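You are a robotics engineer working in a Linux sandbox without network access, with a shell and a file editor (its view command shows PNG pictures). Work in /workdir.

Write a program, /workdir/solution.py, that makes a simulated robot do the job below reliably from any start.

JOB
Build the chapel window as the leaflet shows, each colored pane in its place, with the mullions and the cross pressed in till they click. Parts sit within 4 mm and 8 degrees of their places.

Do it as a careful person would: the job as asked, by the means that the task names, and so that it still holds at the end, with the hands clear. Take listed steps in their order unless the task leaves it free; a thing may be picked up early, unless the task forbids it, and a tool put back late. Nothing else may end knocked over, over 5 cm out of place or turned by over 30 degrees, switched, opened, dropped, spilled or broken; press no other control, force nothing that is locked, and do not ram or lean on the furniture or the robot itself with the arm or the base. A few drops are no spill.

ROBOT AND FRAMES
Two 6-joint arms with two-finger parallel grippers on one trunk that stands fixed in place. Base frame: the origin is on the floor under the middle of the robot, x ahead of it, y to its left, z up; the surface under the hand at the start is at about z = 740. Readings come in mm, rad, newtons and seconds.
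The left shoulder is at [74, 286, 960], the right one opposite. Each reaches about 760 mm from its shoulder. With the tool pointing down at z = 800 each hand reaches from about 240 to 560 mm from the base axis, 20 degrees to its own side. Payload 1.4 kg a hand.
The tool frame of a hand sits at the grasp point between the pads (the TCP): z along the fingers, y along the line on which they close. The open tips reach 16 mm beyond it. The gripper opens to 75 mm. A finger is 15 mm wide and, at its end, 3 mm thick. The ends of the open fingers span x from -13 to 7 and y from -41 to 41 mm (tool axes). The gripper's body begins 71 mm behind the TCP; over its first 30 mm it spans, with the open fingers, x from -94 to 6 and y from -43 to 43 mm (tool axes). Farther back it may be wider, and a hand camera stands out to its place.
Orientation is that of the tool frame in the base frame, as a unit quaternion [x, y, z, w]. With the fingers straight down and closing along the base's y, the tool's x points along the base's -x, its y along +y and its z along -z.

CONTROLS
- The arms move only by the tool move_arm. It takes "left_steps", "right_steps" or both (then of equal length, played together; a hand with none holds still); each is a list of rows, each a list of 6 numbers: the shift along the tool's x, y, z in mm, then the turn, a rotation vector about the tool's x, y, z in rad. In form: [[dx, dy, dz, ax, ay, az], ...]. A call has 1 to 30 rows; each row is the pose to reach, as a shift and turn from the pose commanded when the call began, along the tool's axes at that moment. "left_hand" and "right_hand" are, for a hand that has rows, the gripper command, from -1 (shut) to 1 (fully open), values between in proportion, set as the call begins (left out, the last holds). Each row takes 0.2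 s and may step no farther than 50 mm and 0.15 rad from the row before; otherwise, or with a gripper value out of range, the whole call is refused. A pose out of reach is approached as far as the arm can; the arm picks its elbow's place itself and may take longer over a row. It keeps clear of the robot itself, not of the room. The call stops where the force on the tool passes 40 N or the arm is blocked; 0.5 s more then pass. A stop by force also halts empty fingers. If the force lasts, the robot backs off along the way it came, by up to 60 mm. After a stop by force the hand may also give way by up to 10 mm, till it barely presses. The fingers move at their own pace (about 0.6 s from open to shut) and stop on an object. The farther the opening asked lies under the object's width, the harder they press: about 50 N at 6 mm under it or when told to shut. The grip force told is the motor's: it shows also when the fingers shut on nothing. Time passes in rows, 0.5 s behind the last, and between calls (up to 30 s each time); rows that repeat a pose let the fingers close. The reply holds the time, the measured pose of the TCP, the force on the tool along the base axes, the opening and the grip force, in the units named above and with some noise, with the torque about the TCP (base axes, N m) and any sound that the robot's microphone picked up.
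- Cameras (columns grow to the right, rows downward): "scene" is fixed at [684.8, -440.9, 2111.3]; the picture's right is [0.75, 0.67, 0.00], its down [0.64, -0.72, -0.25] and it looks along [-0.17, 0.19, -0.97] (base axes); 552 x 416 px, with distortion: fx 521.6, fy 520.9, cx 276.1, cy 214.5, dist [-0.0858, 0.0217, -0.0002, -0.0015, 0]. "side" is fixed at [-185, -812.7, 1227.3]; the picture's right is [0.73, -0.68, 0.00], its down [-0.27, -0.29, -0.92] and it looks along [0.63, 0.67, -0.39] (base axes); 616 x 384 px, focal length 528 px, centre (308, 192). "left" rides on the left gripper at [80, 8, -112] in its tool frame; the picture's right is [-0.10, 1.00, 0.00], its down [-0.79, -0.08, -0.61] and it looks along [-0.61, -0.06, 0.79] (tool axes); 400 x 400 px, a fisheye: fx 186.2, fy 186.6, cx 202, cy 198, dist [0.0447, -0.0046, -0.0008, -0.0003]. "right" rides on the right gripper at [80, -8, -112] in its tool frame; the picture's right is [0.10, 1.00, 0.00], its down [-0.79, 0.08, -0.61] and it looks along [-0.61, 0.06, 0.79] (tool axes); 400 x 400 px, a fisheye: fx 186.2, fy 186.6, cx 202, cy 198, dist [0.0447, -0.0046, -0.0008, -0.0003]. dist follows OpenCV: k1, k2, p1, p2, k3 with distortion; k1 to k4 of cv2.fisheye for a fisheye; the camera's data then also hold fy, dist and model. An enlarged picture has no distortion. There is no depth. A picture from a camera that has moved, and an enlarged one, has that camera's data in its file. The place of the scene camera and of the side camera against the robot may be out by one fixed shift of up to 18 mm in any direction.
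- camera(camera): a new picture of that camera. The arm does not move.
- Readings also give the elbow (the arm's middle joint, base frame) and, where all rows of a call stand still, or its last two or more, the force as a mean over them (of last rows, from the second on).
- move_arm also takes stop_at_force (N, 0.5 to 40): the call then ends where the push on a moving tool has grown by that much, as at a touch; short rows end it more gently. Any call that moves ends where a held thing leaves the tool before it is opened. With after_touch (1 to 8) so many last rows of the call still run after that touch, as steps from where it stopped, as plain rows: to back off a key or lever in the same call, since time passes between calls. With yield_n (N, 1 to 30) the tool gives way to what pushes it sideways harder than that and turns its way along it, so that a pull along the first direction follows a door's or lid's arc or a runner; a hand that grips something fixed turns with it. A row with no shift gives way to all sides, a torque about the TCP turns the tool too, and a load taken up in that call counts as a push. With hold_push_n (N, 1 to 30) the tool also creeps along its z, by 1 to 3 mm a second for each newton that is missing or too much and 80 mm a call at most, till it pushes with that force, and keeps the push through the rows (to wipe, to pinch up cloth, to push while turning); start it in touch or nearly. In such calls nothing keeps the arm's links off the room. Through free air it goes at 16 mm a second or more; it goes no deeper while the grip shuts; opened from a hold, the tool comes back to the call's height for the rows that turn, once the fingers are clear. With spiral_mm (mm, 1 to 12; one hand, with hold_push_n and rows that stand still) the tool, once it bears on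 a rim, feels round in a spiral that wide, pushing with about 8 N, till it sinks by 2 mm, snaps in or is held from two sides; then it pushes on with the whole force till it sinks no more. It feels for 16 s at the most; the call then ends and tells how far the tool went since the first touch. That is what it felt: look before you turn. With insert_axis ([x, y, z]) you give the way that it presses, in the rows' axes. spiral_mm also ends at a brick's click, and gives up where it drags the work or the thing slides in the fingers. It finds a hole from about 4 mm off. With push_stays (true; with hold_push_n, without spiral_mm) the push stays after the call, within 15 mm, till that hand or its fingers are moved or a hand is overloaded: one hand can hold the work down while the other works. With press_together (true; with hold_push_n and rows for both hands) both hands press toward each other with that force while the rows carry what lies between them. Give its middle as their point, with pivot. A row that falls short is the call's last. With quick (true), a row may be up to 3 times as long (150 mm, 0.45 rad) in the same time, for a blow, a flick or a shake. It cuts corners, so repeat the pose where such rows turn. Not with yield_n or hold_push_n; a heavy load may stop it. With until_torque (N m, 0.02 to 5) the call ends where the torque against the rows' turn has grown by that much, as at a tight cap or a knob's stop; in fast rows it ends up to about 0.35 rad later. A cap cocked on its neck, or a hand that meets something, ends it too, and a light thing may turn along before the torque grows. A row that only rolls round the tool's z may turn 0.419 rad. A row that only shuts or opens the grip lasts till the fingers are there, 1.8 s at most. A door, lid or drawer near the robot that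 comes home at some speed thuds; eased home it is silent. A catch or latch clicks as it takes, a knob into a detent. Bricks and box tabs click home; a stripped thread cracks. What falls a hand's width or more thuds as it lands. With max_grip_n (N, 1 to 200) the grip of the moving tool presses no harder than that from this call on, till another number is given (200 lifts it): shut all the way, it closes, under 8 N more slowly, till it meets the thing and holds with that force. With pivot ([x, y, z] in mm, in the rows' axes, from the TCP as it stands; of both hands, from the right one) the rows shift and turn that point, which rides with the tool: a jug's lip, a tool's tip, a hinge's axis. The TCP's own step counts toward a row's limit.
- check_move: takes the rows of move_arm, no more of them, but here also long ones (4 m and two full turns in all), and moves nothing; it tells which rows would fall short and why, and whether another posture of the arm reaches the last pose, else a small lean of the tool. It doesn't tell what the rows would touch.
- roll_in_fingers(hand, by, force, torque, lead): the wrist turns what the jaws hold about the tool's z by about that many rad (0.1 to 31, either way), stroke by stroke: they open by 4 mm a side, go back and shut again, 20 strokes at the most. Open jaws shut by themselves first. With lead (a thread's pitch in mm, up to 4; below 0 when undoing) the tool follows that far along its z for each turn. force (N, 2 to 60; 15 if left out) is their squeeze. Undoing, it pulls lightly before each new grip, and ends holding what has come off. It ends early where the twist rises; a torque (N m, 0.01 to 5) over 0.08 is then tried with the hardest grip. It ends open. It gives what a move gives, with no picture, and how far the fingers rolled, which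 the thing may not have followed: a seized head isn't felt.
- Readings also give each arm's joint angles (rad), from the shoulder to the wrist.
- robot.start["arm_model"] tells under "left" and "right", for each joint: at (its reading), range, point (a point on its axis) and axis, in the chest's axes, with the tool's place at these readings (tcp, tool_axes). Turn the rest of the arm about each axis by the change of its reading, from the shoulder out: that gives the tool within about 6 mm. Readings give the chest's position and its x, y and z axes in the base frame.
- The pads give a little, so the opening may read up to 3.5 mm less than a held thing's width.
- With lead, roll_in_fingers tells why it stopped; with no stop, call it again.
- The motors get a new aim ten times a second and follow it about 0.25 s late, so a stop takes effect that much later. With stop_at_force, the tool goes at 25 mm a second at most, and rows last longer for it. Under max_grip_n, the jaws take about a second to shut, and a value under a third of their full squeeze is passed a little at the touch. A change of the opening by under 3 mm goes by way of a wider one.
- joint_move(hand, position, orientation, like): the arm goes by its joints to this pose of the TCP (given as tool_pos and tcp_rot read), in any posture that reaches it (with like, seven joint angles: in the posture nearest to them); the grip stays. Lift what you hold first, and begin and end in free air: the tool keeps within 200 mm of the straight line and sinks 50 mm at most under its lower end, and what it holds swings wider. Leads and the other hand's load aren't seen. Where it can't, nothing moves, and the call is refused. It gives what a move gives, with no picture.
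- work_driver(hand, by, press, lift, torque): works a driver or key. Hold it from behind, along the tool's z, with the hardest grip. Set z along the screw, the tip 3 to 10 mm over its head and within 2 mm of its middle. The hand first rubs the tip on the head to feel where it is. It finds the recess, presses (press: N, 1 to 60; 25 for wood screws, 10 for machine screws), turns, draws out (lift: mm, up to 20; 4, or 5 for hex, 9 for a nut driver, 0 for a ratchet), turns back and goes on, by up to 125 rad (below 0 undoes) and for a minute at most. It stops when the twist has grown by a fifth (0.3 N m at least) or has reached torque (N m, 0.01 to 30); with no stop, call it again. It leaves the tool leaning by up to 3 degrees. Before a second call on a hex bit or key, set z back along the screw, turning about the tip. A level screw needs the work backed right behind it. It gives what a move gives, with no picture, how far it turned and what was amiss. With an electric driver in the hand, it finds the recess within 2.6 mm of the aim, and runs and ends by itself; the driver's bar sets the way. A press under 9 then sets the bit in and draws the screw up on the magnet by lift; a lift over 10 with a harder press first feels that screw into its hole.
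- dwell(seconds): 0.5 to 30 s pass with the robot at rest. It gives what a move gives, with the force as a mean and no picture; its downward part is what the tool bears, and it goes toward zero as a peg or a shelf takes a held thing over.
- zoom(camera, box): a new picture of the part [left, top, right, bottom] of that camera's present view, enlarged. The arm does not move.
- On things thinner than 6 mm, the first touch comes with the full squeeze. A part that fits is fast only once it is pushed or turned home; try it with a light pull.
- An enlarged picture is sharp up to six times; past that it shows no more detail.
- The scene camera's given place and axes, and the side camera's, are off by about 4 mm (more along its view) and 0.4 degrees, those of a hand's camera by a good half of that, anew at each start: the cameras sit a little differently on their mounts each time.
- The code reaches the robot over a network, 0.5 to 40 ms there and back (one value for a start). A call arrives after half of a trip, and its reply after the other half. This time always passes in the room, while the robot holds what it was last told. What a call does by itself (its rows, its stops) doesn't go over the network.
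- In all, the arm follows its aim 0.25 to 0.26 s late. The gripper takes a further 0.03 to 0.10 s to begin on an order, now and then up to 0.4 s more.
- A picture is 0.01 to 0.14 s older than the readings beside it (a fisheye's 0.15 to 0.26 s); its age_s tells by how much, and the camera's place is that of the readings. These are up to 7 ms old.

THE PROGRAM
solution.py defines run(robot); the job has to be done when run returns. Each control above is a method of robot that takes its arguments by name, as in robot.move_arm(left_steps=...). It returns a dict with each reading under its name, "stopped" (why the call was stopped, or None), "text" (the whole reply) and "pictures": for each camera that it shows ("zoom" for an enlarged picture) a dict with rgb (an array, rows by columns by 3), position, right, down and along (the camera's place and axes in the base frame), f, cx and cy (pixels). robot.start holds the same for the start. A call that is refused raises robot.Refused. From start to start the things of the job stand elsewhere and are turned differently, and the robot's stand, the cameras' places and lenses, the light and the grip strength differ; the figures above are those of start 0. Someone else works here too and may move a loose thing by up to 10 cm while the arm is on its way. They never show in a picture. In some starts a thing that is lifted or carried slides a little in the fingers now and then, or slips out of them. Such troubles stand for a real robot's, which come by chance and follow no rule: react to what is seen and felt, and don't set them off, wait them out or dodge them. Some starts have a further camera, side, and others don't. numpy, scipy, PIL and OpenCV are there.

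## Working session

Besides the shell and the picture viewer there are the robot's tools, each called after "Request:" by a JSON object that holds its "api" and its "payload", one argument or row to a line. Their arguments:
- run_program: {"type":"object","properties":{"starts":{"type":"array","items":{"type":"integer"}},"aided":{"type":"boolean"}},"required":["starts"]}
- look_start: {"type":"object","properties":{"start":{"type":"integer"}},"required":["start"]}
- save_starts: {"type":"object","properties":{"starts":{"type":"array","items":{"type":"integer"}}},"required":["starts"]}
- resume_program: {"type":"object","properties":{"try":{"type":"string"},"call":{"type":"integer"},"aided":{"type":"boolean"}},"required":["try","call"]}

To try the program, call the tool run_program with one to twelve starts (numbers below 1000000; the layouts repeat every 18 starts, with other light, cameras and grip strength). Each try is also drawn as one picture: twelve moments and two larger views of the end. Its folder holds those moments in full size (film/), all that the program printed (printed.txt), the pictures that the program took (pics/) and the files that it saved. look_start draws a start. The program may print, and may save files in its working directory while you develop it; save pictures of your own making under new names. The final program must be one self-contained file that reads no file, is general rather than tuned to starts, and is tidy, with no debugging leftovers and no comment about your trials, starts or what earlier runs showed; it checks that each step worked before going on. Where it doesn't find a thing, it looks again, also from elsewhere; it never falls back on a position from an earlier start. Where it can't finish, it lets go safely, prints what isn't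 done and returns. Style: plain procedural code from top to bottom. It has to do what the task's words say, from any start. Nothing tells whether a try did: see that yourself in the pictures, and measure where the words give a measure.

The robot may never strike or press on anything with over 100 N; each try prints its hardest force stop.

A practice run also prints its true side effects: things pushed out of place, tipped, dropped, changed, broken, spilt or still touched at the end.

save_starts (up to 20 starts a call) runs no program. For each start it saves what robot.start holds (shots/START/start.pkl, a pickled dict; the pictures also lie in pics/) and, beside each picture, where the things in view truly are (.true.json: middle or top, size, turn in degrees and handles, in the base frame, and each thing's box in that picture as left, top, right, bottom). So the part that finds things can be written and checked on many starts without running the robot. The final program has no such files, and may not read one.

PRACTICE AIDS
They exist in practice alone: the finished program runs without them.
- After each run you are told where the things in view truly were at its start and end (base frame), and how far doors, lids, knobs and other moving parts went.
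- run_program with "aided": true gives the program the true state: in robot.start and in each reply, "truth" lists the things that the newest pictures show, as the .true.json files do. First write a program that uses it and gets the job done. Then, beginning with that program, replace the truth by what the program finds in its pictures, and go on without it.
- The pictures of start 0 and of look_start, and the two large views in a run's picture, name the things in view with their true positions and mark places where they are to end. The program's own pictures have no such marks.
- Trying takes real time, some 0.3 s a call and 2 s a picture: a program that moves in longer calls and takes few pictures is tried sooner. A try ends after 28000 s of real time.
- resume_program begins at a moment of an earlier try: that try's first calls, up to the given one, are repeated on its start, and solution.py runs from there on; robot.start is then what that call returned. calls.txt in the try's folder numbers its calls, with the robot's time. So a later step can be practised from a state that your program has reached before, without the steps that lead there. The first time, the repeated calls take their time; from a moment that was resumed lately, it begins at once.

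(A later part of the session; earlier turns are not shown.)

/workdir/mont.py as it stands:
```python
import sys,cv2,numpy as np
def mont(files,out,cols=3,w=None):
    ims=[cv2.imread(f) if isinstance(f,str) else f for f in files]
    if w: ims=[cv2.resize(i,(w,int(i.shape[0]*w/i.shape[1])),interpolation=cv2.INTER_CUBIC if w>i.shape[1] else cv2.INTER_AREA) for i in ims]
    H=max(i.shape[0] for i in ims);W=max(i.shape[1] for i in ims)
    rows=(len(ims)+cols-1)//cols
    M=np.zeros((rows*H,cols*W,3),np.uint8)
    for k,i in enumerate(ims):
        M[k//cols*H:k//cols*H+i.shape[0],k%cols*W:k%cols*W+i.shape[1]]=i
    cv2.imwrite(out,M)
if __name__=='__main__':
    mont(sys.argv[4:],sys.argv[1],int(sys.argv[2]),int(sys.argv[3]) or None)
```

Request:
{"api": "run_program", "payload": {
  "starts": [0,1,2,3,4,5],
  "aided": true
}}

```text
start 0: the program ran to its end; ended at 11 s after 10 calls; force stops 0; side effects: none; picture: runs/008_start0/film.png
truly, at the start (base frame, mm): window plinth middle [483.0, -50.0, 752.0], turned -91.0 degrees; flameless tea light middle [377.0, -8.0, 758.0], turned 123.0 degrees; flameless tea light middle [332.0, 138.0, 758.0], turned -82.0 degrees; green pane middle [354.0, -466.0, 766.0], turned -89.0 degrees; red pane middle [280.0, -317.0, 766.0], turned -89.0 degrees; green pane middle [422.0, -389.0, 766.0], turned -89.0 degrees; blue pane middle [284.0, -467.0, 766.0], turned -89.0 degrees; yellow pane middle [420.0, -314.0, 766.0], turned -89.0 degrees; blue pane middle [350.0, -316.0, 766.0], turned -89.0 degrees; purple pane middle [424.0, -464.0, 766.0], turned -89.0 degrees; white pane middle [352.0, -391.0, 766.0], turned -89.0 degrees; purple pane middle [282.0, -392.0, 766.0], turned -89.0 degrees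; window gable middle [287.0, -115.0, 775.0], turned 79.0 degrees; grooved mullion middle [592.0, 304.0, 820.0], turned -107.0 degrees; grooved mullion middle [575.0, 250.0, 820.0], turned -107.0 degrees; grooved mullion middle [558.0, 197.0, 820.0], turned -107.0 degrees
truly, at the end (base frame, mm): window plinth middle [483.0, -50.0, 752.0], turned -91.0 degrees; flameless tea light middle [377.0, -8.0, 758.0], turned 123.0 degrees; flameless tea light middle [332.0, 138.0, 758.0], turned -82.0 degrees; green pane middle [354.0, -466.0, 766.0], turned -89.0 degrees; red pane middle [280.0, -317.0, 766.0], turned -89.0 degrees; green pane middle [422.0, -389.0, 766.0], turned -89.0 degrees; blue pane middle [284.0, -467.0, 766.0], turned -89.0 degrees; yellow pane middle [420.0, -314.0, 766.0], turned -89.0 degrees; blue pane middle [350.0, -316.0, 766.0], turned -89.0 degrees; purple pane middle [424.0, -464.0, 766.0], turned -89.0 degrees; white pane middle [352.0, -391.0, 766.0], turned -89.0 degrees; purple pane middle [282.0, -392.0, 766.0], turned -89.0 degrees; window gable middle [287.0, -115.0, 775.0], turned 79.0 degrees; grooved mullion middle [592.0, 304.0, 820.0], turned -107.0 degrees; grooved mullion middle [575.0, 250.0, 820.0], turned -107.0 degrees; grooved mullion middle [558.0, 197.0, 820.0], turned -107.0 degrees
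5.828212738037109 4.931427001953125 19:24:25

start 1: the program ran to its end; ended at 9 s after 10 calls; force stops 0; side effects: none; picture: runs/008_start1/film.png
truly, at the start (base frame, mm): window plinth middle [486.0, -16.0, 752.0], turned 54.0 degrees; flameless tea light middle [381.0, 280.0, 758.0], turned 28.0 degrees; flameless tea light middle [393.0, 401.0, 758.0], turned -97.0 degrees; green pane middle [428.0, -399.0, 766.0], turned -96.0 degrees; red pane middle [374.0, -242.0, 766.0], turned -96.0 degrees; green pane middle [505.0, -332.0, 766.0], turned -96.0 degrees; blue pane middle [358.0, -392.0, 766.0], turned -96.0 degrees; yellow pane middle [513.0, -257.0, 766.0], turned -96.0 degrees; blue pane middle [443.0, -250.0, 766.0], turned -96.0 degrees; purple pane middle [497.0, -406.0, 766.0], turned -96.0 degrees; white pane middle [435.0, -324.0, 766.0], turned -96.0 degrees; purple pane middle [366.0, -317.0, 766.0], turned -96.0 degrees; window gable middle [309.0, -8.0, 775.0], turned 83.0 degrees; grooved mullion middle [539.0, 341.0, 820.0], turned -67.0 degrees; grooved mullion middle [562.0, 290.0, 820.0], turned -67.0 degrees; grooved mullion middle [584.0, 238.0, 820.0], turned -67.0 degrees
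truly, at the end (base frame, mm): window plinth middle [486.0, -16.0, 752.0], turned 54.0 degrees; flameless tea light middle [381.0, 280.0, 758.0], turned 28.0 degrees; flameless tea light middle [393.0, 401.0, 758.0], turned -97.0 degrees; green pane middle [428.0, -399.0, 766.0], turned -96.0 degrees; red pane middle [374.0, -242.0, 766.0], turned -96.0 degrees; green pane middle [505.0, -332.0, 766.0], turned -96.0 degrees; blue pane middle [358.0, -392.0, 766.0], turned -96.0 degrees; yellow pane middle [513.0, -257.0, 766.0], turned -96.0 degrees; blue pane middle [443.0, -250.0, 766.0], turned -96.0 degrees; purple pane middle [497.0, -406.0, 766.0], turned -96.0 degrees; white pane middle [435.0, -324.0, 766.0], turned -96.0 degrees; purple pane middle [366.0, -317.0, 766.0], turned -96.0 degrees; window gable middle [309.0, -8.0, 775.0], turned 83.0 degrees; grooved mullion middle [539.0, 341.0, 820.0], turned -67.0 degrees; grooved mullion middle [562.0, 290.0, 820.0], turned -67.0 degrees; grooved mullion middle [584.0, 238.0, 820.0], turned -67.0 degrees
4.672459602355957 4.862127780914307 19:24:26

start 2: the program ran to its end; ended at 7 s after 9 calls; force stops 0; side effects: none; picture: runs/008_start2/film.png
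truly, at the start (base frame, mm): window plinth middle [467.0, 19.0, 752.0], turned -95.0 degrees; flameless tea light middle [444.0, 393.0, 758.0], turned 16.0 degrees; flameless tea light middle [326.0, 401.0, 758.0], turned -99.0 degrees; green pane middle [465.0, -346.0, 766.0], turned -87.0 degrees; red pane middle [386.0, -201.0, 766.0], turned -87.0 degrees; green pane middle [530.0, -267.0, 766.0], turned -87.0 degrees; blue pane middle [395.0, -350.0, 766.0], turned -87.0 degrees; yellow pane middle [526.0, -192.0, 766.0], turned -87.0 degrees; blue pane middle [456.0, -196.0, 766.0], turned -87.0 degrees; purple pane middle [535.0, -342.0, 766.0], turned -87.0 degrees; white pane middle [460.0, -271.0, 766.0], turned -87.0 degrees; purple pane middle [390.0, -275.0, 766.0], turned -87.0 degrees; window gable middle [614.0, -1.0, 775.0], turned 80.0 degrees; grooved mullion middle [591.0, 352.0, 820.0], turned -82.0 degrees; grooved mullion middle [599.0, 297.0, 820.0], turned -82.0 degrees; grooved mullion middle [607.0, 241.0, 820.0], turned -82.0 degrees
truly, at the end (base frame, mm): window plinth middle [467.0, 19.0, 752.0], turned -95.0 degrees; flameless tea light middle [444.0, 393.0, 758.0], turned 16.0 degrees; flameless tea light middle [326.0, 401.0, 758.0], turned -99.0 degrees; green pane middle [465.0, -346.0, 766.0], turned -87.0 degrees; red pane middle [386.0, -201.0, 766.0], turned -87.0 degrees; green pane middle [530.0, -267.0, 766.0], turned -87.0 degrees; blue pane middle [395.0, -350.0, 766.0], turned -87.0 degrees; yellow pane middle [526.0, -192.0, 766.0], turned -87.0 degrees; blue pane middle [456.0, -196.0, 766.0], turned -87.0 degrees; purple pane middle [535.0, -342.0, 766.0], turned -87.0 degrees; white pane middle [460.0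, -271.0, 766.0], turned -87.0 degrees; purple pane middle [390.0, -275.0, 766.0], turned -87.0 degrees; window gable middle [614.0, -1.0, 775.0], turned 80.0 degrees; grooved mullion middle [591.0, 352.0, 820.0], turned -82.0 degrees; grooved mullion middle [599.0, 297.0, 820.0], turned -82.0 degrees; grooved mullion middle [607.0, 241.0, 820.0], turned -82.0 degrees
3.433826446533203 5.3701300621032715 19:24:28

start 3: the program ran to its end; ended at 7 s after 9 calls; force stops 0; side effects: none; picture: runs/008_start3/film.png
truly, at the start (base frame, mm): window plinth middle [521.0, 147.0, 752.0], turned -91.0 degrees; flameless tea light middle [461.0, 605.0, 758.0], turned -124.0 degrees; flameless tea light middle [509.0, 505.0, 758.0], turned -60.0 degrees; green pane middle [503.0, -261.0, 766.0], turned -80.0 degrees; red pane middle [408.0, -125.0, 766.0], turned -80.0 degrees; green pane middle [559.0, -175.0, 766.0], turned -80.0 degrees; blue pane middle [435.0, -273.0, 766.0], turned -80.0 degrees; yellow pane middle [546.0, -101.0, 766.0], turned -80.0 degrees; blue pane middle [477.0, -113.0, 766.0], turned -80.0 degrees; purple pane middle [572.0, -249.0, 766.0], turned -80.0 degrees; white pane middle [490.0, -187.0, 766.0], turned -80.0 degrees; purple pane middle [421.0, -199.0, 766.0], turned -80.0 degrees; window gable middle [375.0, 142.0, 775.0], turned 76.0 degrees; grooved mullion middle [615.0, 512.0, 820.0], turned -93.0 degrees; grooved mullion middle [611.0, 456.0, 820.0], turned -93.0 degrees; grooved mullion middle [608.0, 400.0, 820.0], turned -93.0 degrees
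truly, at the end (base frame, mm): window plinth middle [521.0, 147.0, 752.0], turned -91.0 degrees; flameless tea light middle [461.0, 605.0, 758.0], turned -124.0 degrees; flameless tea light middle [509.0, 505.0, 758.0], turned -60.0 degrees; green pane middle [503.0, -261.0, 766.0], turned -80.0 degrees; red pane middle [408.0, -125.0, 766.0], turned -80.0 degrees; green pane middle [559.0, -175.0, 766.0], turned -80.0 degrees; blue pane middle [435.0, -273.0, 766.0], turned -80.0 degrees; yellow pane middle [546.0, -101.0, 766.0], turned -80.0 degrees; blue pane middle [477.0, -113.0, 766.0], turned -80.0 degrees; purple pane middle [572.0, -249.0, 766.0], turned -80.0 degrees; white pane middle [490.0, -187.0, 766.0], turned -80.0 degrees; purple pane middle [421.0, -199.0, 766.0], turned -80.0 degrees; window gable middle [375.0, 142.0, 775.0], turned 76.0 degrees; grooved mullion middle [615.0, 512.0, 820.0], turned -93.0 degrees; grooved mullion middle [611.0, 456.0, 820.0], turned -93.0 degrees; grooved mullion middle [608.0, 400.0, 820.0], turned -93.0 degrees
2.9686896800994873 4.855401992797852 19:24:48

start 4: the program ran to its end; ended at 8 s after 9 calls; force stops 0; side effects: none; picture: runs/008_start4/film.png
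truly, at the start (base frame, mm): window plinth middle [478.0, -26.0, 752.0], turned -91.0 degrees; flameless tea light middle [441.0, 302.0, 758.0], turned 136.0 degrees; flameless tea light middle [455.0, 159.0, 758.0], turned 121.0 degrees; green pane middle [363.0, -372.0, 766.0], turned -97.0 degrees; red pane middle [312.0, -215.0, 766.0], turned -97.0 degrees; green pane middle [442.0, -306.0, 766.0], turned -97.0 degrees; blue pane middle [294.0, -364.0, 766.0], turned -97.0 degrees; yellow pane middle [451.0, -231.0, 766.0], turned -97.0 degrees; blue pane middle [381.0, -223.0, 766.0], turned -97.0 degrees; purple pane middle [433.0, -380.0, 766.0], turned -97.0 degrees; white pane middle [372.0, -298.0, 766.0], turned -97.0 degrees; purple pane middle [303.0, -289.0, 766.0], turned -97.0 degrees; window gable middle [266.0, -7.0, 775.0], turned 87.0 degrees; grooved mullion middle [538.0, 365.0, 820.0], turned -86.0 degrees; grooved mullion middle [542.0, 309.0, 820.0], turned -86.0 degrees; grooved mullion middle [546.0, 253.0, 820.0], turned -86.0 degrees
truly, at the end (base frame, mm): window plinth middle [478.0, -26.0, 752.0], turned -91.0 degrees; flameless tea light middle [441.0, 302.0, 758.0], turned 136.0 degrees; flameless tea light middle [455.0, 159.0, 758.0], turned 121.0 degrees; green pane middle [363.0, -372.0, 766.0], turned -97.0 degrees; red pane middle [312.0, -215.0, 766.0], turned -97.0 degrees; green pane middle [442.0, -306.0, 766.0], turned -97.0 degrees; blue pane middle [294.0, -364.0, 766.0], turned -97.0 degrees; yellow pane middle [451.0, -231.0, 766.0], turned -97.0 degrees; blue pane middle [381.0, -223.0, 766.0], turned -97.0 degrees; purple pane middle [433.0, -380.0, 766.0], turned -97.0 degrees; white pane middle [372.0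, -298.0, 766.0], turned -97.0 degrees; purple pane middle [303.0, -289.0, 766.0], turned -97.0 degrees; window gable middle [266.0, -7.0, 775.0], turned 87.0 degrees; grooved mullion middle [538.0, 365.0, 820.0], turned -86.0 degrees; grooved mullion middle [542.0, 309.0, 820.0], turned -86.0 degrees; grooved mullion middle [546.0, 253.0, 820.0], turned -86.0 degrees
3.9111132621765137 4.711743116378784 19:24:22

start 5: the program ran to its end; ended at 7 s after 9 calls; force stops 0; side effects: none; picture: runs/008_start5/film.png
truly, at the start (base frame, mm): window plinth middle [445.0, 31.0, 752.0], turned 135.0 degrees; flameless tea light middle [397.0, 207.0, 758.0], turned 154.0 degrees; flameless tea light middle [272.0, 246.0, 758.0], turned -106.0 degrees; green pane middle [490.0, -343.0, 766.0], turned -89.0 degrees; red pane middle [418.0, -194.0, 766.0], turned -89.0 degrees; green pane middle [559.0, -267.0, 766.0], turned -89.0 degrees; blue pane middle [420.0, -344.0, 766.0], turned -89.0 degrees; yellow pane middle [558.0, -192.0, 766.0], turned -89.0 degrees; blue pane middle [488.0, -193.0, 766.0], turned -89.0 degrees; purple pane middle [560.0, -342.0, 766.0], turned -89.0 degrees; white pane middle [489.0, -268.0, 766.0], turned -89.0 degrees; purple pane middle [419.0, -269.0, 766.0], turned -89.0 degrees; window gable middle [252.0, -160.0, 775.0], turned -94.0 degrees; grooved mullion middle [474.0, 427.0, 820.0], turned -72.0 degrees; grooved mullion middle [492.0, 374.0, 820.0], turned -72.0 degrees; grooved mullion middle [509.0, 321.0, 820.0], turned -72.0 degrees
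truly, at the end (base frame, mm): window plinth middle [445.0, 31.0, 752.0], turned 135.0 degrees; flameless tea light middle [397.0, 207.0, 758.0], turned 154.0 degrees; flameless tea light middle [272.0, 246.0, 758.0], turned -106.0 degrees; green pane middle [490.0, -343.0, 766.0], turned -89.0 degrees; red pane middle [418.0, -194.0, 766.0], turned -89.0 degrees; green pane middle [559.0, -267.0, 766.0], turned -89.0 degrees; blue pane middle [420.0, -344.0, 766.0], turned -89.0 degrees; yellow pane middle [558.0, -192.0, 766.0], turned -89.0 degrees; blue pane middle [488.0, -193.0, 766.0], turned -89.0 degrees; purple pane middle [560.0, -342.0, 766.0], turned -89.0 degrees; white pane middle [489.0, -268.0, 766.0], turned -89.0 degrees; purple pane middle [419.0, -269.0, 766.0], turned -89.0 degrees; window gable middle [252.0, -160.0, 775.0], turned -94.0 degrees; grooved mullion middle [474.0, 427.0, 820.0], turned -72.0 degrees; grooved mullion middle [492.0, 374.0, 820.0], turned -72.0 degrees; grooved mullion middle [509.0, 321.0, 820.0], turned -72.0 degrees
2.8088433742523193 4.459864139556885 19:24:48
```

```bash
cd /workdir; ls runs
```

```text
002_start0
003_start0
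004_start1
005_start2
006_start0
007_start0
008_start0
008_start1
008_start2
008_start3
008_start4
008_start5
```

Request:
{"api": "run_program", "payload": {
  "starts": [6,7,8,9,10,11,12,13,14,15,16,17],
  "aided": true
}}

```text
start 6: the program ran to its end; ended at 7 s after 9 calls; force stops 0; side effects: none; picture: runs/009_start6/film.png
truly, at the start (base frame, mm): window plinth middle [548.0, 161.0, 752.0], turned -91.0 degrees; flameless tea light middle [388.0, 329.0, 758.0], turned 70.0 degrees; flameless tea light middle [678.0, 419.0, 758.0], turned 106.0 degrees; green pane middle [522.0, -287.0, 766.0], turned -88.0 degrees; red pane middle [447.0, -139.0, 766.0], turned -88.0 degrees; green pane middle [590.0, -210.0, 766.0], turned -88.0 degrees; blue pane middle [452.0, -289.0, 766.0], turned -88.0 degrees; yellow pane middle [587.0, -135.0, 766.0], turned -88.0 degrees; blue pane middle [517.0, -137.0, 766.0], turned -88.0 degrees; purple pane middle [592.0, -285.0, 766.0], turned -88.0 degrees; white pane middle [520.0, -212.0, 766.0], turned -88.0 degrees; purple pane middle [450.0, -214.0, 766.0], turned -88.0 degrees; window gable middle [413.0, 153.0, 775.0], turned -107.0 degrees; grooved mullion middle [603.0, 502.0, 820.0], turned -97.0 degrees; grooved mullion middle [596.0, 446.0, 820.0], turned -97.0 degrees; grooved mullion middle [588.0, 391.0, 820.0], turned -97.0 degrees
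truly, at the end (base frame, mm): window plinth middle [548.0, 161.0, 752.0], turned -91.0 degrees; flameless tea light middle [388.0, 329.0, 758.0], turned 70.0 degrees; flameless tea light middle [678.0, 419.0, 758.0], turned 106.0 degrees; green pane middle [522.0, -287.0, 766.0], turned -88.0 degrees; red pane middle [447.0, -139.0, 766.0], turned -88.0 degrees; green pane middle [590.0, -210.0, 766.0], turned -88.0 degrees; blue pane middle [452.0, -289.0, 766.0], turned -88.0 degrees; yellow pane middle [587.0, -135.0, 766.0], turned -88.0 degrees; blue pane middle [517.0, -137.0, 766.0], turned -88.0 degrees; purple pane middle [592.0, -285.0, 766.0], turned -88.0 degrees; white pane middle [520.0, -212.0, 766.0], turned -88.0 degrees; purple pane middle [450.0, -214.0, 766.0], turned -88.0 degrees; window gable middle [413.0, 153.0, 775.0], turned -107.0 degrees; grooved mullion middle [603.0, 502.0, 820.0], turned -97.0 degrees; grooved mullion middle [596.0, 446.0, 820.0], turned -97.0 degrees; grooved mullion middle [588.0, 391.0, 820.0], turned -97.0 degrees
3.1093523502349854 5.765702247619629 19:25:40

start 7: the program ran to its end; ended at 8 s after 9 calls; force stops 0; side effects: none; picture: runs/009_start7/film.png
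truly, at the start (base frame, mm): window plinth middle [388.0, -7.0, 752.0], turned -95.0 degrees; flameless tea light middle [281.0, 317.0, 758.0], turned 64.0 degrees; flameless tea light middle [548.0, 62.0, 758.0], turned 148.0 degrees; green pane middle [363.0, -426.0, 766.0], turned -111.0 degrees; red pane middle [352.0, -261.0, 766.0], turned -111.0 degrees; green pane middle [455.0, -382.0, 766.0], turned -111.0 degrees; blue pane middle [297.0, -401.0, 766.0], turned -111.0 degrees; yellow pane middle [483.0, -312.0, 766.0], turned -111.0 degrees; blue pane middle [417.0, -287.0, 766.0], turned -111.0 degrees; purple pane middle [428.0, -452.0, 766.0], turned -111.0 degrees; white pane middle [390.0, -357.0, 766.0], turned -111.0 degrees; purple pane middle [325.0, -331.0, 766.0], turned -111.0 degrees; window gable middle [220.0, 3.0, 775.0], turned 103.0 degrees; grooved mullion middle [460.0, 394.0, 820.0], turned -91.0 degrees; grooved mullion middle [460.0, 338.0, 820.0], turned -91.0 degrees; grooved mullion middle [459.0, 282.0, 820.0], turned -91.0 degrees
truly, at the end (base frame, mm): window plinth middle [388.0, -7.0, 752.0], turned -95.0 degrees; flameless tea light middle [281.0, 317.0, 758.0], turned 64.0 degrees; flameless tea light middle [548.0, 62.0, 758.0], turned 148.0 degrees; green pane middle [363.0, -426.0, 766.0], turned -111.0 degrees; red pane middle [352.0, -261.0, 766.0], turned -111.0 degrees; green pane middle [455.0, -382.0, 766.0], turned -111.0 degrees; blue pane middle [297.0, -401.0, 766.0], turned -111.0 degrees; yellow pane middle [483.0, -312.0, 766.0], turned -111.0 degrees; blue pane middle [417.0, -287.0, 766.0], turned -111.0 degrees; purple pane middle [428.0, -452.0, 766.0], turned -111.0 degrees; white pane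 middle [390.0, -357.0, 766.0], turned -111.0 degrees; purple pane middle [325.0, -331.0, 766.0], turned -111.0 degrees; window gable middle [220.0, 3.0, 775.0], turned 103.0 degrees; grooved mullion middle [460.0, 394.0, 820.0], turned -91.0 degrees; grooved mullion middle [460.0, 338.0, 820.0], turned -91.0 degrees; grooved mullion middle [459.0, 282.0, 820.0], turned -91.0 degrees
4.336881399154663 6.2096028327941895 19:26:14

start 8: the program ran to its end; ended at 8 s after 9 calls; force stops 0; side effects: none; picture: runs/009_start8/film.png
truly, at the start (base frame, mm): window plinth middle [437.0, 101.0, 752.0], turned 75.0 degrees; flameless tea light middle [285.0, -19.0, 758.0], turned 43.0 degrees; flameless tea light middle [283.0, 498.0, 758.0], turned -131.0 degrees; green pane middle [440.0, -277.0, 766.0], turned -86.0 degrees; red pane middle [361.0, -132.0, 766.0], turned -86.0 degrees; green pane middle [505.0, -198.0, 766.0], turned -86.0 degrees; blue pane middle [371.0, -282.0, 766.0], turned -86.0 degrees; yellow pane middle [500.0, -123.0, 766.0], turned -86.0 degrees; blue pane middle [431.0, -127.0, 766.0], turned -86.0 degrees; purple pane middle [510.0, -273.0, 766.0], turned -86.0 degrees; white pane middle [436.0, -202.0, 766.0], turned -86.0 degrees; purple pane middle [366.0, -207.0, 766.0], turned -86.0 degrees; window gable middle [261.0, 151.0, 775.0], turned 90.0 degrees; grooved mullion middle [465.0, 483.0, 820.0], turned -91.0 degrees; grooved mullion middle [464.0, 427.0, 820.0], turned -91.0 degrees; grooved mullion middle [462.0, 371.0, 820.0], turned -91.0 degrees
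truly, at the end (base frame, mm): window plinth middle [437.0, 101.0, 752.0], turned 75.0 degrees; flameless tea light middle [285.0, -19.0, 758.0], turned 43.0 degrees; flameless tea light middle [283.0, 498.0, 758.0], turned -131.0 degrees; green pane middle [440.0, -277.0, 766.0], turned -86.0 degrees; red pane middle [361.0, -132.0, 766.0], turned -86.0 degrees; green pane middle [505.0, -198.0, 766.0], turned -86.0 degrees; blue pane middle [371.0, -282.0, 766.0], turned -86.0 degrees; yellow pane middle [500.0, -123.0, 766.0], turned -86.0 degrees; blue pane middle [431.0, -127.0, 766.0], turned -86.0 degrees; purple pane middle [510.0, -273.0, 766.0], turned -86.0 degrees; white pane middle [436.0, -202.0, 766.0], turned -86.0 degrees; purple pane middle [366.0, -207.0, 766.0], turned -86.0 degrees; window gable middle [261.0, 151.0, 775.0], turned 90.0 degrees; grooved mullion middle [465.0, 483.0, 820.0], turned -91.0 degrees; grooved mullion middle [464.0, 427.0, 820.0], turned -91.0 degrees; grooved mullion middle [462.0, 371.0, 820.0], turned -91.0 degrees
4.056571960449219 5.677713632583618 19:26:11

start 9: the program ran to its end; ended at 8 s after 9 calls; force stops 0; side effects: none; picture: runs/009_start9/film.png
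truly, at the start (base frame, mm): window plinth middle [463.0, 4.0, 752.0], turned 96.0 degrees; flameless tea light middle [341.0, 385.0, 758.0], turned -79.0 degrees; flameless tea light middle [538.0, 305.0, 758.0], turned 66.0 degrees; green pane middle [289.0, -372.0, 766.0], turned -92.0 degrees; red pane middle [226.0, -219.0, 766.0], turned -92.0 degrees; green pane middle [362.0, -300.0, 766.0], turned -92.0 degrees; blue pane middle [219.0, -369.0, 766.0], turned -92.0 degrees; yellow pane middle [365.0, -225.0, 766.0], turned -92.0 degrees; blue pane middle [295.0, -222.0, 766.0], turned -92.0 degrees; purple pane middle [359.0, -375.0, 766.0], turned -92.0 degrees; white pane middle [292.0, -297.0, 766.0], turned -92.0 degrees; purple pane middle [222.0, -294.0, 766.0], turned -92.0 degrees; window gable middle [274.0, -36.0, 775.0], turned -91.0 degrees; grooved mullion middle [451.0, 372.0, 820.0], turned -87.0 degrees; grooved mullion middle [454.0, 316.0, 820.0], turned -87.0 degrees; grooved mullion middle [456.0, 260.0, 820.0], turned -87.0 degrees
truly, at the end (base frame, mm): window plinth middle [463.0, 4.0, 752.0], turned 96.0 degrees; flameless tea light middle [341.0, 385.0, 758.0], turned -79.0 degrees; flameless tea light middle [538.0, 305.0, 758.0], turned 66.0 degrees; green pane middle [289.0, -372.0, 766.0], turned -92.0 degrees; red pane middle [226.0, -219.0, 766.0], turned -92.0 degrees; green pane middle [362.0, -300.0, 766.0], turned -92.0 degrees; blue pane middle [219.0, -369.0, 766.0], turned -92.0 degrees; yellow pane middle [365.0, -225.0, 766.0], turned -92.0 degrees; blue pane middle [295.0, -222.0, 766.0], turned -92.0 degrees; purple pane middle [359.0, -375.0, 766.0], turned -92.0 degrees; white pane middle [292.0,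 -297.0, 766.0], turned -92.0 degrees; purple pane middle [222.0, -294.0, 766.0], turned -92.0 degrees; window gable middle [274.0, -36.0, 775.0], turned -91.0 degrees; grooved mullion middle [451.0, 372.0, 820.0], turned -87.0 degrees; grooved mullion middle [454.0, 316.0, 820.0], turned -87.0 degrees; grooved mullion middle [456.0, 260.0, 820.0], turned -87.0 degrees
3.8867480754852295 4.267240047454834 19:26:34

start 10: the program ran to its end; ended at 8 s after 9 calls; force stops 0; side effects: none; picture: runs/009_start10/film.png
truly, at the start (base frame, mm): window plinth middle [501.0, 122.0, 752.0], turned -24.0 degrees; flameless tea light middle [658.0, 465.0, 758.0], turned 74.0 degrees; flameless tea light middle [391.0, 382.0, 758.0], turned -161.0 degrees; green pane middle [517.0, -257.0, 766.0], turned -86.0 degrees; red pane middle [436.0, -113.0, 766.0], turned -86.0 degrees; green pane middle [581.0, -177.0, 766.0], turned -86.0 degrees; blue pane middle [447.0, -262.0, 766.0], turned -86.0 degrees; yellow pane middle [576.0, -102.0, 766.0], turned -86.0 degrees; blue pane middle [506.0, -108.0, 766.0], turned -86.0 degrees; purple pane middle [587.0, -252.0, 766.0], turned -86.0 degrees; white pane middle [511.0, -182.0, 766.0], turned -86.0 degrees; purple pane middle [442.0, -188.0, 766.0], turned -86.0 degrees; window gable middle [308.0, 21.0, 775.0], turned -78.0 degrees; grooved mullion middle [531.0, 468.0, 820.0], turned -84.0 degrees; grooved mullion middle [537.0, 412.0, 820.0], turned -84.0 degrees; grooved mullion middle [542.0, 356.0, 820.0], turned -84.0 degrees
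truly, at the end (base frame, mm): window plinth middle [501.0, 122.0, 752.0], turned -24.0 degrees; flameless tea light middle [658.0, 465.0, 758.0], turned 74.0 degrees; flameless tea light middle [391.0, 382.0, 758.0], turned -161.0 degrees; green pane middle [517.0, -257.0, 766.0], turned -86.0 degrees; red pane middle [436.0, -113.0, 766.0], turned -86.0 degrees; green pane middle [581.0, -177.0, 766.0], turned -86.0 degrees; blue pane middle [447.0, -262.0, 766.0], turned -86.0 degrees; yellow pane middle [576.0, -102.0, 766.0], turned -86.0 degrees; blue pane middle [506.0, -108.0, 766.0], turned -86.0 degrees; purple pane middle [587.0, -252.0, 766.0], turned -86.0 degrees; white pane middle [511.0, -182.0, 766.0], turned -86.0 degrees; purple pane middle [442.0, -188.0, 766.0], turned -86.0 degrees; window gable middle [308.0, 21.0, 775.0], turned -78.0 degrees; grooved mullion middle [531.0, 468.0, 820.0], turned -84.0 degrees; grooved mullion middle [537.0, 412.0, 820.0], turned -84.0 degrees; grooved mullion middle [542.0, 356.0, 820.0], turned -84.0 degrees
3.970850706100464 4.527307987213135 19:26:38

start 11: the program ran to its end; ended at 7 s after 9 calls; force stops 0; side effects: none; picture: runs/009_start11/film.png
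truly, at the start (base frame, mm): window plinth middle [403.0, -83.0, 752.0], turned 95.0 degrees; flameless tea light middle [333.0, 219.0, 758.0], turned -120.0 degrees; flameless tea light middle [504.0, 356.0, 758.0], turned -174.0 degrees; green pane middle [463.0, -478.0, 766.0], turned -66.0 degrees; red pane middle [337.0, -371.0, 766.0], turned -66.0 degrees; green pane middle [496.0, -381.0, 766.0], turned -66.0 degrees; blue pane middle [399.0, -507.0, 766.0], turned -66.0 degrees; yellow pane middle [465.0, -313.0, 766.0], turned -66.0 degrees; blue pane middle [401.0, -342.0, 766.0], turned -66.0 degrees; purple pane middle [527.0, -449.0, 766.0], turned -66.0 degrees; white pane middle [432.0, -410.0, 766.0], turned -66.0 degrees; purple pane middle [368.0, -439.0, 766.0], turned -66.0 degrees; window gable middle [272.0, -69.0, 775.0], turned 101.0 degrees; grooved mullion middle [531.0, 201.0, 820.0], turned -69.0 degrees; grooved mullion middle [551.0, 149.0, 820.0], turned -69.0 degrees; grooved mullion middle [571.0, 97.0, 820.0], turned -69.0 degrees
truly, at the end (base frame, mm): window plinth middle [403.0, -83.0, 752.0], turned 95.0 degrees; flameless tea light middle [333.0, 219.0, 758.0], turned -120.0 degrees; flameless tea light middle [504.0, 356.0, 758.0], turned -174.0 degrees; green pane middle [463.0, -478.0, 766.0], turned -66.0 degrees; red pane middle [337.0, -371.0, 766.0], turned -66.0 degrees; green pane middle [496.0, -381.0, 766.0], turned -66.0 degrees; blue pane middle [399.0, -507.0, 766.0], turned -66.0 degrees; yellow pane middle [465.0, -313.0, 766.0], turned -66.0 degrees; blue pane middle [401.0, -342.0, 766.0], turned -66.0 degrees; purple pane middle [527.0, -449.0, 766.0], turned -66.0 degrees; white pane middle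 [432.0, -410.0, 766.0], turned -66.0 degrees; purple pane middle [368.0, -439.0, 766.0], turned -66.0 degrees; window gable middle [272.0, -69.0, 775.0], turned 101.0 degrees; grooved mullion middle [531.0, 201.0, 820.0], turned -69.0 degrees; grooved mullion middle [551.0, 149.0, 820.0], turned -69.0 degrees; grooved mullion middle [571.0, 97.0, 820.0], turned -69.0 degrees
3.595182180404663 6.446853160858154 19:25:41

start 12: the program ran to its end; ended at 9 s after 10 calls; force stops 0; side effects: none; picture: runs/009_start12/film.png
truly, at the start (base frame, mm): window plinth middle [497.0, 96.0, 752.0], turned -93.0 degrees; flameless tea light middle [452.0, 547.0, 758.0], turned -36.0 degrees; flameless tea light middle [269.0, 125.0, 758.0], turned -177.0 degrees; green pane middle [448.0, -325.0, 766.0], turned -77.0 degrees; red pane middle [346.0, -194.0, 766.0], turned -77.0 degrees; green pane middle [499.0, -236.0, 766.0], turned -77.0 degrees; blue pane middle [380.0, -340.0, 766.0], turned -77.0 degrees; yellow pane middle [483.0, -163.0, 766.0], turned -77.0 degrees; blue pane middle [414.0, -179.0, 766.0], turned -77.0 degrees; purple pane middle [516.0, -309.0, 766.0], turned -77.0 degrees; white pane middle [431.0, -252.0, 766.0], turned -77.0 degrees; purple pane middle [363.0, -267.0, 766.0], turned -77.0 degrees; window gable middle [386.0, 25.0, 775.0], turned -95.0 degrees; grooved mullion middle [563.0, 452.0, 820.0], turned -89.0 degrees; grooved mullion middle [563.0, 396.0, 820.0], turned -89.0 degrees; grooved mullion middle [564.0, 340.0, 820.0], turned -89.0 degrees
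truly, at the end (base frame, mm): window plinth middle [497.0, 96.0, 752.0], turned -93.0 degrees; flameless tea light middle [452.0, 547.0, 758.0], turned -36.0 degrees; flameless tea light middle [269.0, 125.0, 758.0], turned -177.0 degrees; green pane middle [448.0, -325.0, 766.0], turned -77.0 degrees; red pane middle [346.0, -194.0, 766.0], turned -77.0 degrees; green pane middle [499.0, -236.0, 766.0], turned -77.0 degrees; blue pane middle [380.0, -340.0, 766.0], turned -77.0 degrees; yellow pane middle [483.0, -163.0, 766.0], turned -77.0 degrees; blue pane middle [414.0, -179.0, 766.0], turned -77.0 degrees; purple pane middle [516.0, -309.0, 766.0], turned -77.0 degrees; white pane middle [431.0, -252.0, 766.0], turned -77.0 degrees; purple pane middle [363.0, -267.0, 766.0], turned -77.0 degrees; window gable middle [386.0, 25.0, 775.0], turned -95.0 degrees; grooved mullion middle [563.0, 452.0, 820.0], turned -89.0 degrees; grooved mullion middle [563.0, 396.0, 820.0], turned -89.0 degrees; grooved mullion middle [564.0, 340.0, 820.0], turned -89.0 degrees
5.192927598953247 4.388103485107422 19:26:44

start 13: the program ran to its end; ended at 8 s after 9 calls; force stops 0; side effects: none; picture: runs/009_start13/film.png
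truly, at the start (base frame, mm): window plinth middle [445.0, -85.0, 752.0], turned -97.0 degrees; flameless tea light middle [306.0, 355.0, 758.0], turned 176.0 degrees; flameless tea light middle [534.0, 132.0, 758.0], turned 175.0 degrees; green pane middle [334.0, -485.0, 766.0], turned -115.0 degrees; red pane middle [335.0, -319.0, 766.0], turned -115.0 degrees; green pane middle [430.0, -447.0, 766.0], turned -115.0 degrees; blue pane middle [271.0, -455.0, 766.0], turned -115.0 degrees; yellow pane middle [461.0, -379.0, 766.0], turned -115.0 degrees; blue pane middle [398.0, -349.0, 766.0], turned -115.0 degrees; purple pane middle [398.0, -514.0, 766.0], turned -115.0 degrees; white pane middle [366.0, -417.0, 766.0], turned -115.0 degrees; purple pane middle [303.0, -387.0, 766.0], turned -115.0 degrees; window gable middle [263.0, -104.0, 775.0], turned 51.0 degrees; grooved mullion middle [423.0, 277.0, 820.0], turned -79.0 degrees; grooved mullion middle [433.0, 222.0, 820.0], turned -79.0 degrees; grooved mullion middle [444.0, 167.0, 820.0], turned -79.0 degrees
truly, at the end (base frame, mm): window plinth middle [445.0, -85.0, 752.0], turned -97.0 degrees; flameless tea light middle [306.0, 355.0, 758.0], turned 176.0 degrees; flameless tea light middle [534.0, 132.0, 758.0], turned 175.0 degrees; green pane middle [334.0, -485.0, 766.0], turned -115.0 degrees; red pane middle [335.0, -319.0, 766.0], turned -115.0 degrees; green pane middle [430.0, -447.0, 766.0], turned -115.0 degrees; blue pane middle [271.0, -455.0, 766.0], turned -115.0 degrees; yellow pane middle [461.0, -379.0, 766.0], turned -115.0 degrees; blue pane middle [398.0, -349.0, 766.0], turned -115.0 degrees; purple pane middle [398.0, -514.0, 766.0], turned -115.0 degrees; white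 pane middle [366.0, -417.0, 766.0], turned -115.0 degrees; purple pane middle [303.0, -387.0, 766.0], turned -115.0 degrees; window gable middle [263.0, -104.0, 775.0], turned 51.0 degrees; grooved mullion middle [423.0, 277.0, 820.0], turned -79.0 degrees; grooved mullion middle [433.0, 222.0, 820.0], turned -79.0 degrees; grooved mullion middle [444.0, 167.0, 820.0], turned -79.0 degrees
3.8164894580841064 4.5191330909729 19:26:38

start 14: the program ran to its end; ended at 7 s after 9 calls; force stops 0; side effects: none; picture: runs/009_start14/film.png
truly, at the start (base frame, mm): window plinth middle [463.0, -16.0, 752.0], turned 99.0 degrees; flameless tea light middle [300.0, 85.0, 758.0], turned 170.0 degrees; flameless tea light middle [567.0, 275.0, 758.0], turned 22.0 degrees; green pane middle [471.0, -430.0, 766.0], turned -77.0 degrees; red pane middle [369.0, -299.0, 766.0], turned -77.0 degrees; green pane middle [522.0, -341.0, 766.0], turned -77.0 degrees; blue pane middle [403.0, -446.0, 766.0], turned -77.0 degrees; yellow pane middle [505.0, -268.0, 766.0], turned -77.0 degrees; blue pane middle [437.0, -284.0, 766.0], turned -77.0 degrees; purple pane middle [539.0, -414.0, 766.0], turned -77.0 degrees; white pane middle [454.0, -357.0, 766.0], turned -77.0 degrees; purple pane middle [386.0, -373.0, 766.0], turned -77.0 degrees; window gable middle [279.0, -129.0, 775.0], turned 78.0 degrees; grooved mullion middle [487.0, 348.0, 820.0], turned -88.0 degrees; grooved mullion middle [488.0, 292.0, 820.0], turned -88.0 degrees; grooved mullion middle [490.0, 236.0, 820.0], turned -88.0 degrees
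truly, at the end (base frame, mm): window plinth middle [463.0, -16.0, 752.0], turned 99.0 degrees; flameless tea light middle [300.0, 85.0, 758.0], turned 170.0 degrees; flameless tea light middle [567.0, 275.0, 758.0], turned 22.0 degrees; green pane middle [471.0, -430.0, 766.0], turned -77.0 degrees; red pane middle [369.0, -299.0, 766.0], turned -77.0 degrees; green pane middle [522.0, -341.0, 766.0], turned -77.0 degrees; blue pane middle [403.0, -446.0, 766.0], turned -77.0 degrees; yellow pane middle [505.0, -268.0, 766.0], turned -77.0 degrees; blue pane middle [437.0, -284.0, 766.0], turned -77.0 degrees; purple pane middle [539.0, -414.0, 766.0], turned -77.0 degrees; white pane middle [454.0, -357.0, 766.0], turned -77.0 degrees; purple pane middle [386.0, -373.0, 766.0], turned -77.0 degrees; window gable middle [279.0, -129.0, 775.0], turned 78.0 degrees; grooved mullion middle [487.0, 348.0, 820.0], turned -88.0 degrees; grooved mullion middle [488.0, 292.0, 820.0], turned -88.0 degrees; grooved mullion middle [490.0, 236.0, 820.0], turned -88.0 degrees
3.3872456550598145 6.289650917053223 19:25:42

start 15: the program ran to its end; ended at 11 s after 10 calls; force stops 0; side effects: none; picture: runs/009_start15/film.png
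truly, at the start (base frame, mm): window plinth middle [468.0, 40.0, 752.0], turned 1.0 degrees; flameless tea light middle [386.0, 164.0, 758.0], turned -77.0 degrees; flameless tea light middle [451.0, 304.0, 758.0], turned -77.0 degrees; green pane middle [377.0, -414.0, 766.0], turned -89.0 degrees; red pane middle [305.0, -265.0, 766.0], turned -89.0 degrees; green pane middle [446.0, -338.0, 766.0], turned -89.0 degrees; blue pane middle [307.0, -415.0, 766.0], turned -89.0 degrees; yellow pane middle [445.0, -263.0, 766.0], turned -89.0 degrees; blue pane middle [375.0, -264.0, 766.0], turned -89.0 degrees; purple pane middle [447.0, -413.0, 766.0], turned -89.0 degrees; white pane middle [376.0, -339.0, 766.0], turned -89.0 degrees; purple pane middle [306.0, -340.0, 766.0], turned -89.0 degrees; window gable middle [278.0, -88.0, 775.0], turned 82.0 degrees; grooved mullion middle [591.0, 331.0, 820.0], turned -108.0 degrees; grooved mullion middle [574.0, 278.0, 820.0], turned -108.0 degrees; grooved mullion middle [556.0, 225.0, 820.0], turned -108.0 degrees
truly, at the end (base frame, mm): window plinth middle [468.0, 40.0, 752.0], turned 1.0 degrees; flameless tea light middle [386.0, 164.0, 758.0], turned -77.0 degrees; flameless tea light middle [451.0, 304.0, 758.0], turned -77.0 degrees; green pane middle [377.0, -414.0, 766.0], turned -89.0 degrees; red pane middle [305.0, -265.0, 766.0], turned -89.0 degrees; green pane middle [446.0, -338.0, 766.0], turned -89.0 degrees; blue pane middle [307.0, -415.0, 766.0], turned -89.0 degrees; yellow pane middle [445.0, -263.0, 766.0], turned -89.0 degrees; blue pane middle [375.0, -264.0, 766.0], turned -89.0 degrees; purple pane middle [447.0, -413.0, 766.0], turned -89.0 degrees; white pane middle [376.0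, -339.0, 766.0], turned -89.0 degrees; purple pane middle [306.0, -340.0, 766.0], turned -89.0 degrees; window gable middle [278.0, -88.0, 775.0], turned 82.0 degrees; grooved mullion middle [591.0, 331.0, 820.0], turned -108.0 degrees; grooved mullion middle [574.0, 278.0, 820.0], turned -108.0 degrees; grooved mullion middle [556.0, 225.0, 820.0], turned -108.0 degrees
5.809257984161377 5.949644565582275 19:26:13

start 16: the program ran to its end; ended at 11 s after 10 calls; force stops 0; side effects: none; picture: runs/009_start16/film.png
truly, at the start (base frame, mm): window plinth middle [491.0, 28.0, 752.0], turned -88.0 degrees; flameless tea light middle [372.0, 170.0, 758.0], turned -169.0 degrees; flameless tea light middle [344.0, 357.0, 758.0], turned -39.0 degrees; green pane middle [438.0, -362.0, 766.0], turned -96.0 degrees; red pane middle [384.0, -206.0, 766.0], turned -96.0 degrees; green pane middle [516.0, -295.0, 766.0], turned -96.0 degrees; blue pane middle [369.0, -355.0, 766.0], turned -96.0 degrees; yellow pane middle [523.0, -220.0, 766.0], turned -96.0 degrees; blue pane middle [453.0, -213.0, 766.0], turned -96.0 degrees; purple pane middle [508.0, -369.0, 766.0], turned -96.0 degrees; white pane middle [446.0, -288.0, 766.0], turned -96.0 degrees; purple pane middle [376.0, -281.0, 766.0], turned -96.0 degrees; window gable middle [338.0, 2.0, 775.0], turned -61.0 degrees; grooved mullion middle [540.0, 404.0, 820.0], turned -93.0 degrees; grooved mullion middle [537.0, 348.0, 820.0], turned -93.0 degrees; grooved mullion middle [534.0, 292.0, 820.0], turned -93.0 degrees
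truly, at the end (base frame, mm): window plinth middle [491.0, 28.0, 752.0], turned -88.0 degrees; flameless tea light middle [372.0, 170.0, 758.0], turned -169.0 degrees; flameless tea light middle [344.0, 357.0, 758.0], turned -39.0 degrees; green pane middle [438.0, -362.0, 766.0], turned -96.0 degrees; red pane middle [384.0, -206.0, 766.0], turned -96.0 degrees; green pane middle [516.0, -295.0, 766.0], turned -96.0 degrees; blue pane middle [369.0, -355.0, 766.0], turned -96.0 degrees; yellow pane middle [523.0, -220.0, 766.0], turned -96.0 degrees; blue pane middle [453.0, -213.0, 766.0], turned -96.0 degrees; purple pane middle [508.0, -369.0, 766.0], turned -96.0 degrees; white pane middle [446.0, -288.0, 766.0], turned -96.0 degrees; purple pane middle [376.0, -281.0, 766.0], turned -96.0 degrees; window gable middle [338.0, 2.0, 775.0], turned -61.0 degrees; grooved mullion middle [540.0, 404.0, 820.0], turned -93.0 degrees; grooved mullion middle [537.0, 348.0, 820.0], turned -93.0 degrees; grooved mullion middle [534.0, 292.0, 820.0], turned -93.0 degrees
6.098775386810303 5.1251115798950195 19:26:08

start 17: the program ran to its end; ended at 11 s after 10 calls; force stops 0; side effects: none; picture: runs/009_start17/film.png
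truly, at the start (base frame, mm): window plinth middle [473.0, -41.0, 752.0], turned -86.0 degrees; flameless tea light middle [278.0, 327.0, 758.0], turned -13.0 degrees; flameless tea light middle [470.0, 210.0, 758.0], turned 51.0 degrees; green pane middle [424.0, -404.0, 766.0], turned -71.0 degrees; red pane middle [308.0, -286.0, 766.0], turned -71.0 degrees; green pane middle [465.0, -310.0, 766.0], turned -71.0 degrees; blue pane middle [358.0, -427.0, 766.0], turned -71.0 degrees; yellow pane middle [440.0, -239.0, 766.0], turned -71.0 degrees; blue pane middle [374.0, -263.0, 766.0], turned -71.0 degrees; purple pane middle [490.0, -381.0, 766.0], turned -71.0 degrees; white pane middle [399.0, -333.0, 766.0], turned -71.0 degrees; purple pane middle [333.0, -357.0, 766.0], turned -71.0 degrees; window gable middle [290.0, 26.0, 775.0], turned -112.0 degrees; grooved mullion middle [602.0, 377.0, 820.0], turned -107.0 degrees; grooved mullion middle [586.0, 324.0, 820.0], turned -107.0 degrees; grooved mullion middle [569.0, 270.0, 820.0], turned -107.0 degrees
truly, at the end (base frame, mm): window plinth middle [473.0, -41.0, 752.0], turned -86.0 degrees; flameless tea light middle [278.0, 327.0, 758.0], turned -13.0 degrees; flameless tea light middle [470.0, 210.0, 758.0], turned 51.0 degrees; green pane middle [424.0, -404.0, 766.0], turned -71.0 degrees; red pane middle [308.0, -286.0, 766.0], turned -71.0 degrees; green pane middle [465.0, -310.0, 766.0], turned -71.0 degrees; blue pane middle [358.0, -427.0, 766.0], turned -71.0 degrees; yellow pane middle [440.0, -239.0, 766.0], turned -71.0 degrees; blue pane middle [374.0, -263.0, 766.0], turned -71.0 degrees; purple pane middle [490.0, -381.0, 766.0], turned -71.0 degrees; white pane middle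 [399.0, -333.0, 766.0], turned -71.0 degrees; purple pane middle [333.0, -357.0, 766.0], turned -71.0 degrees; window gable middle [290.0, 26.0, 775.0], turned -112.0 degrees; grooved mullion middle [602.0, 377.0, 820.0], turned -107.0 degrees; grooved mullion middle [586.0, 324.0, 820.0], turned -107.0 degrees; grooved mullion middle [569.0, 270.0, 820.0], turned -107.0 degrees
5.579277276992798 5.202747821807861 19:25:38
```

```bash
cd /workdir; python3 mont.py v/a.png 5 380 $(for s in $(seq 0 17); do ls runs/00[89]_start$s/z_04*; done)
```

```text
(no output)
```

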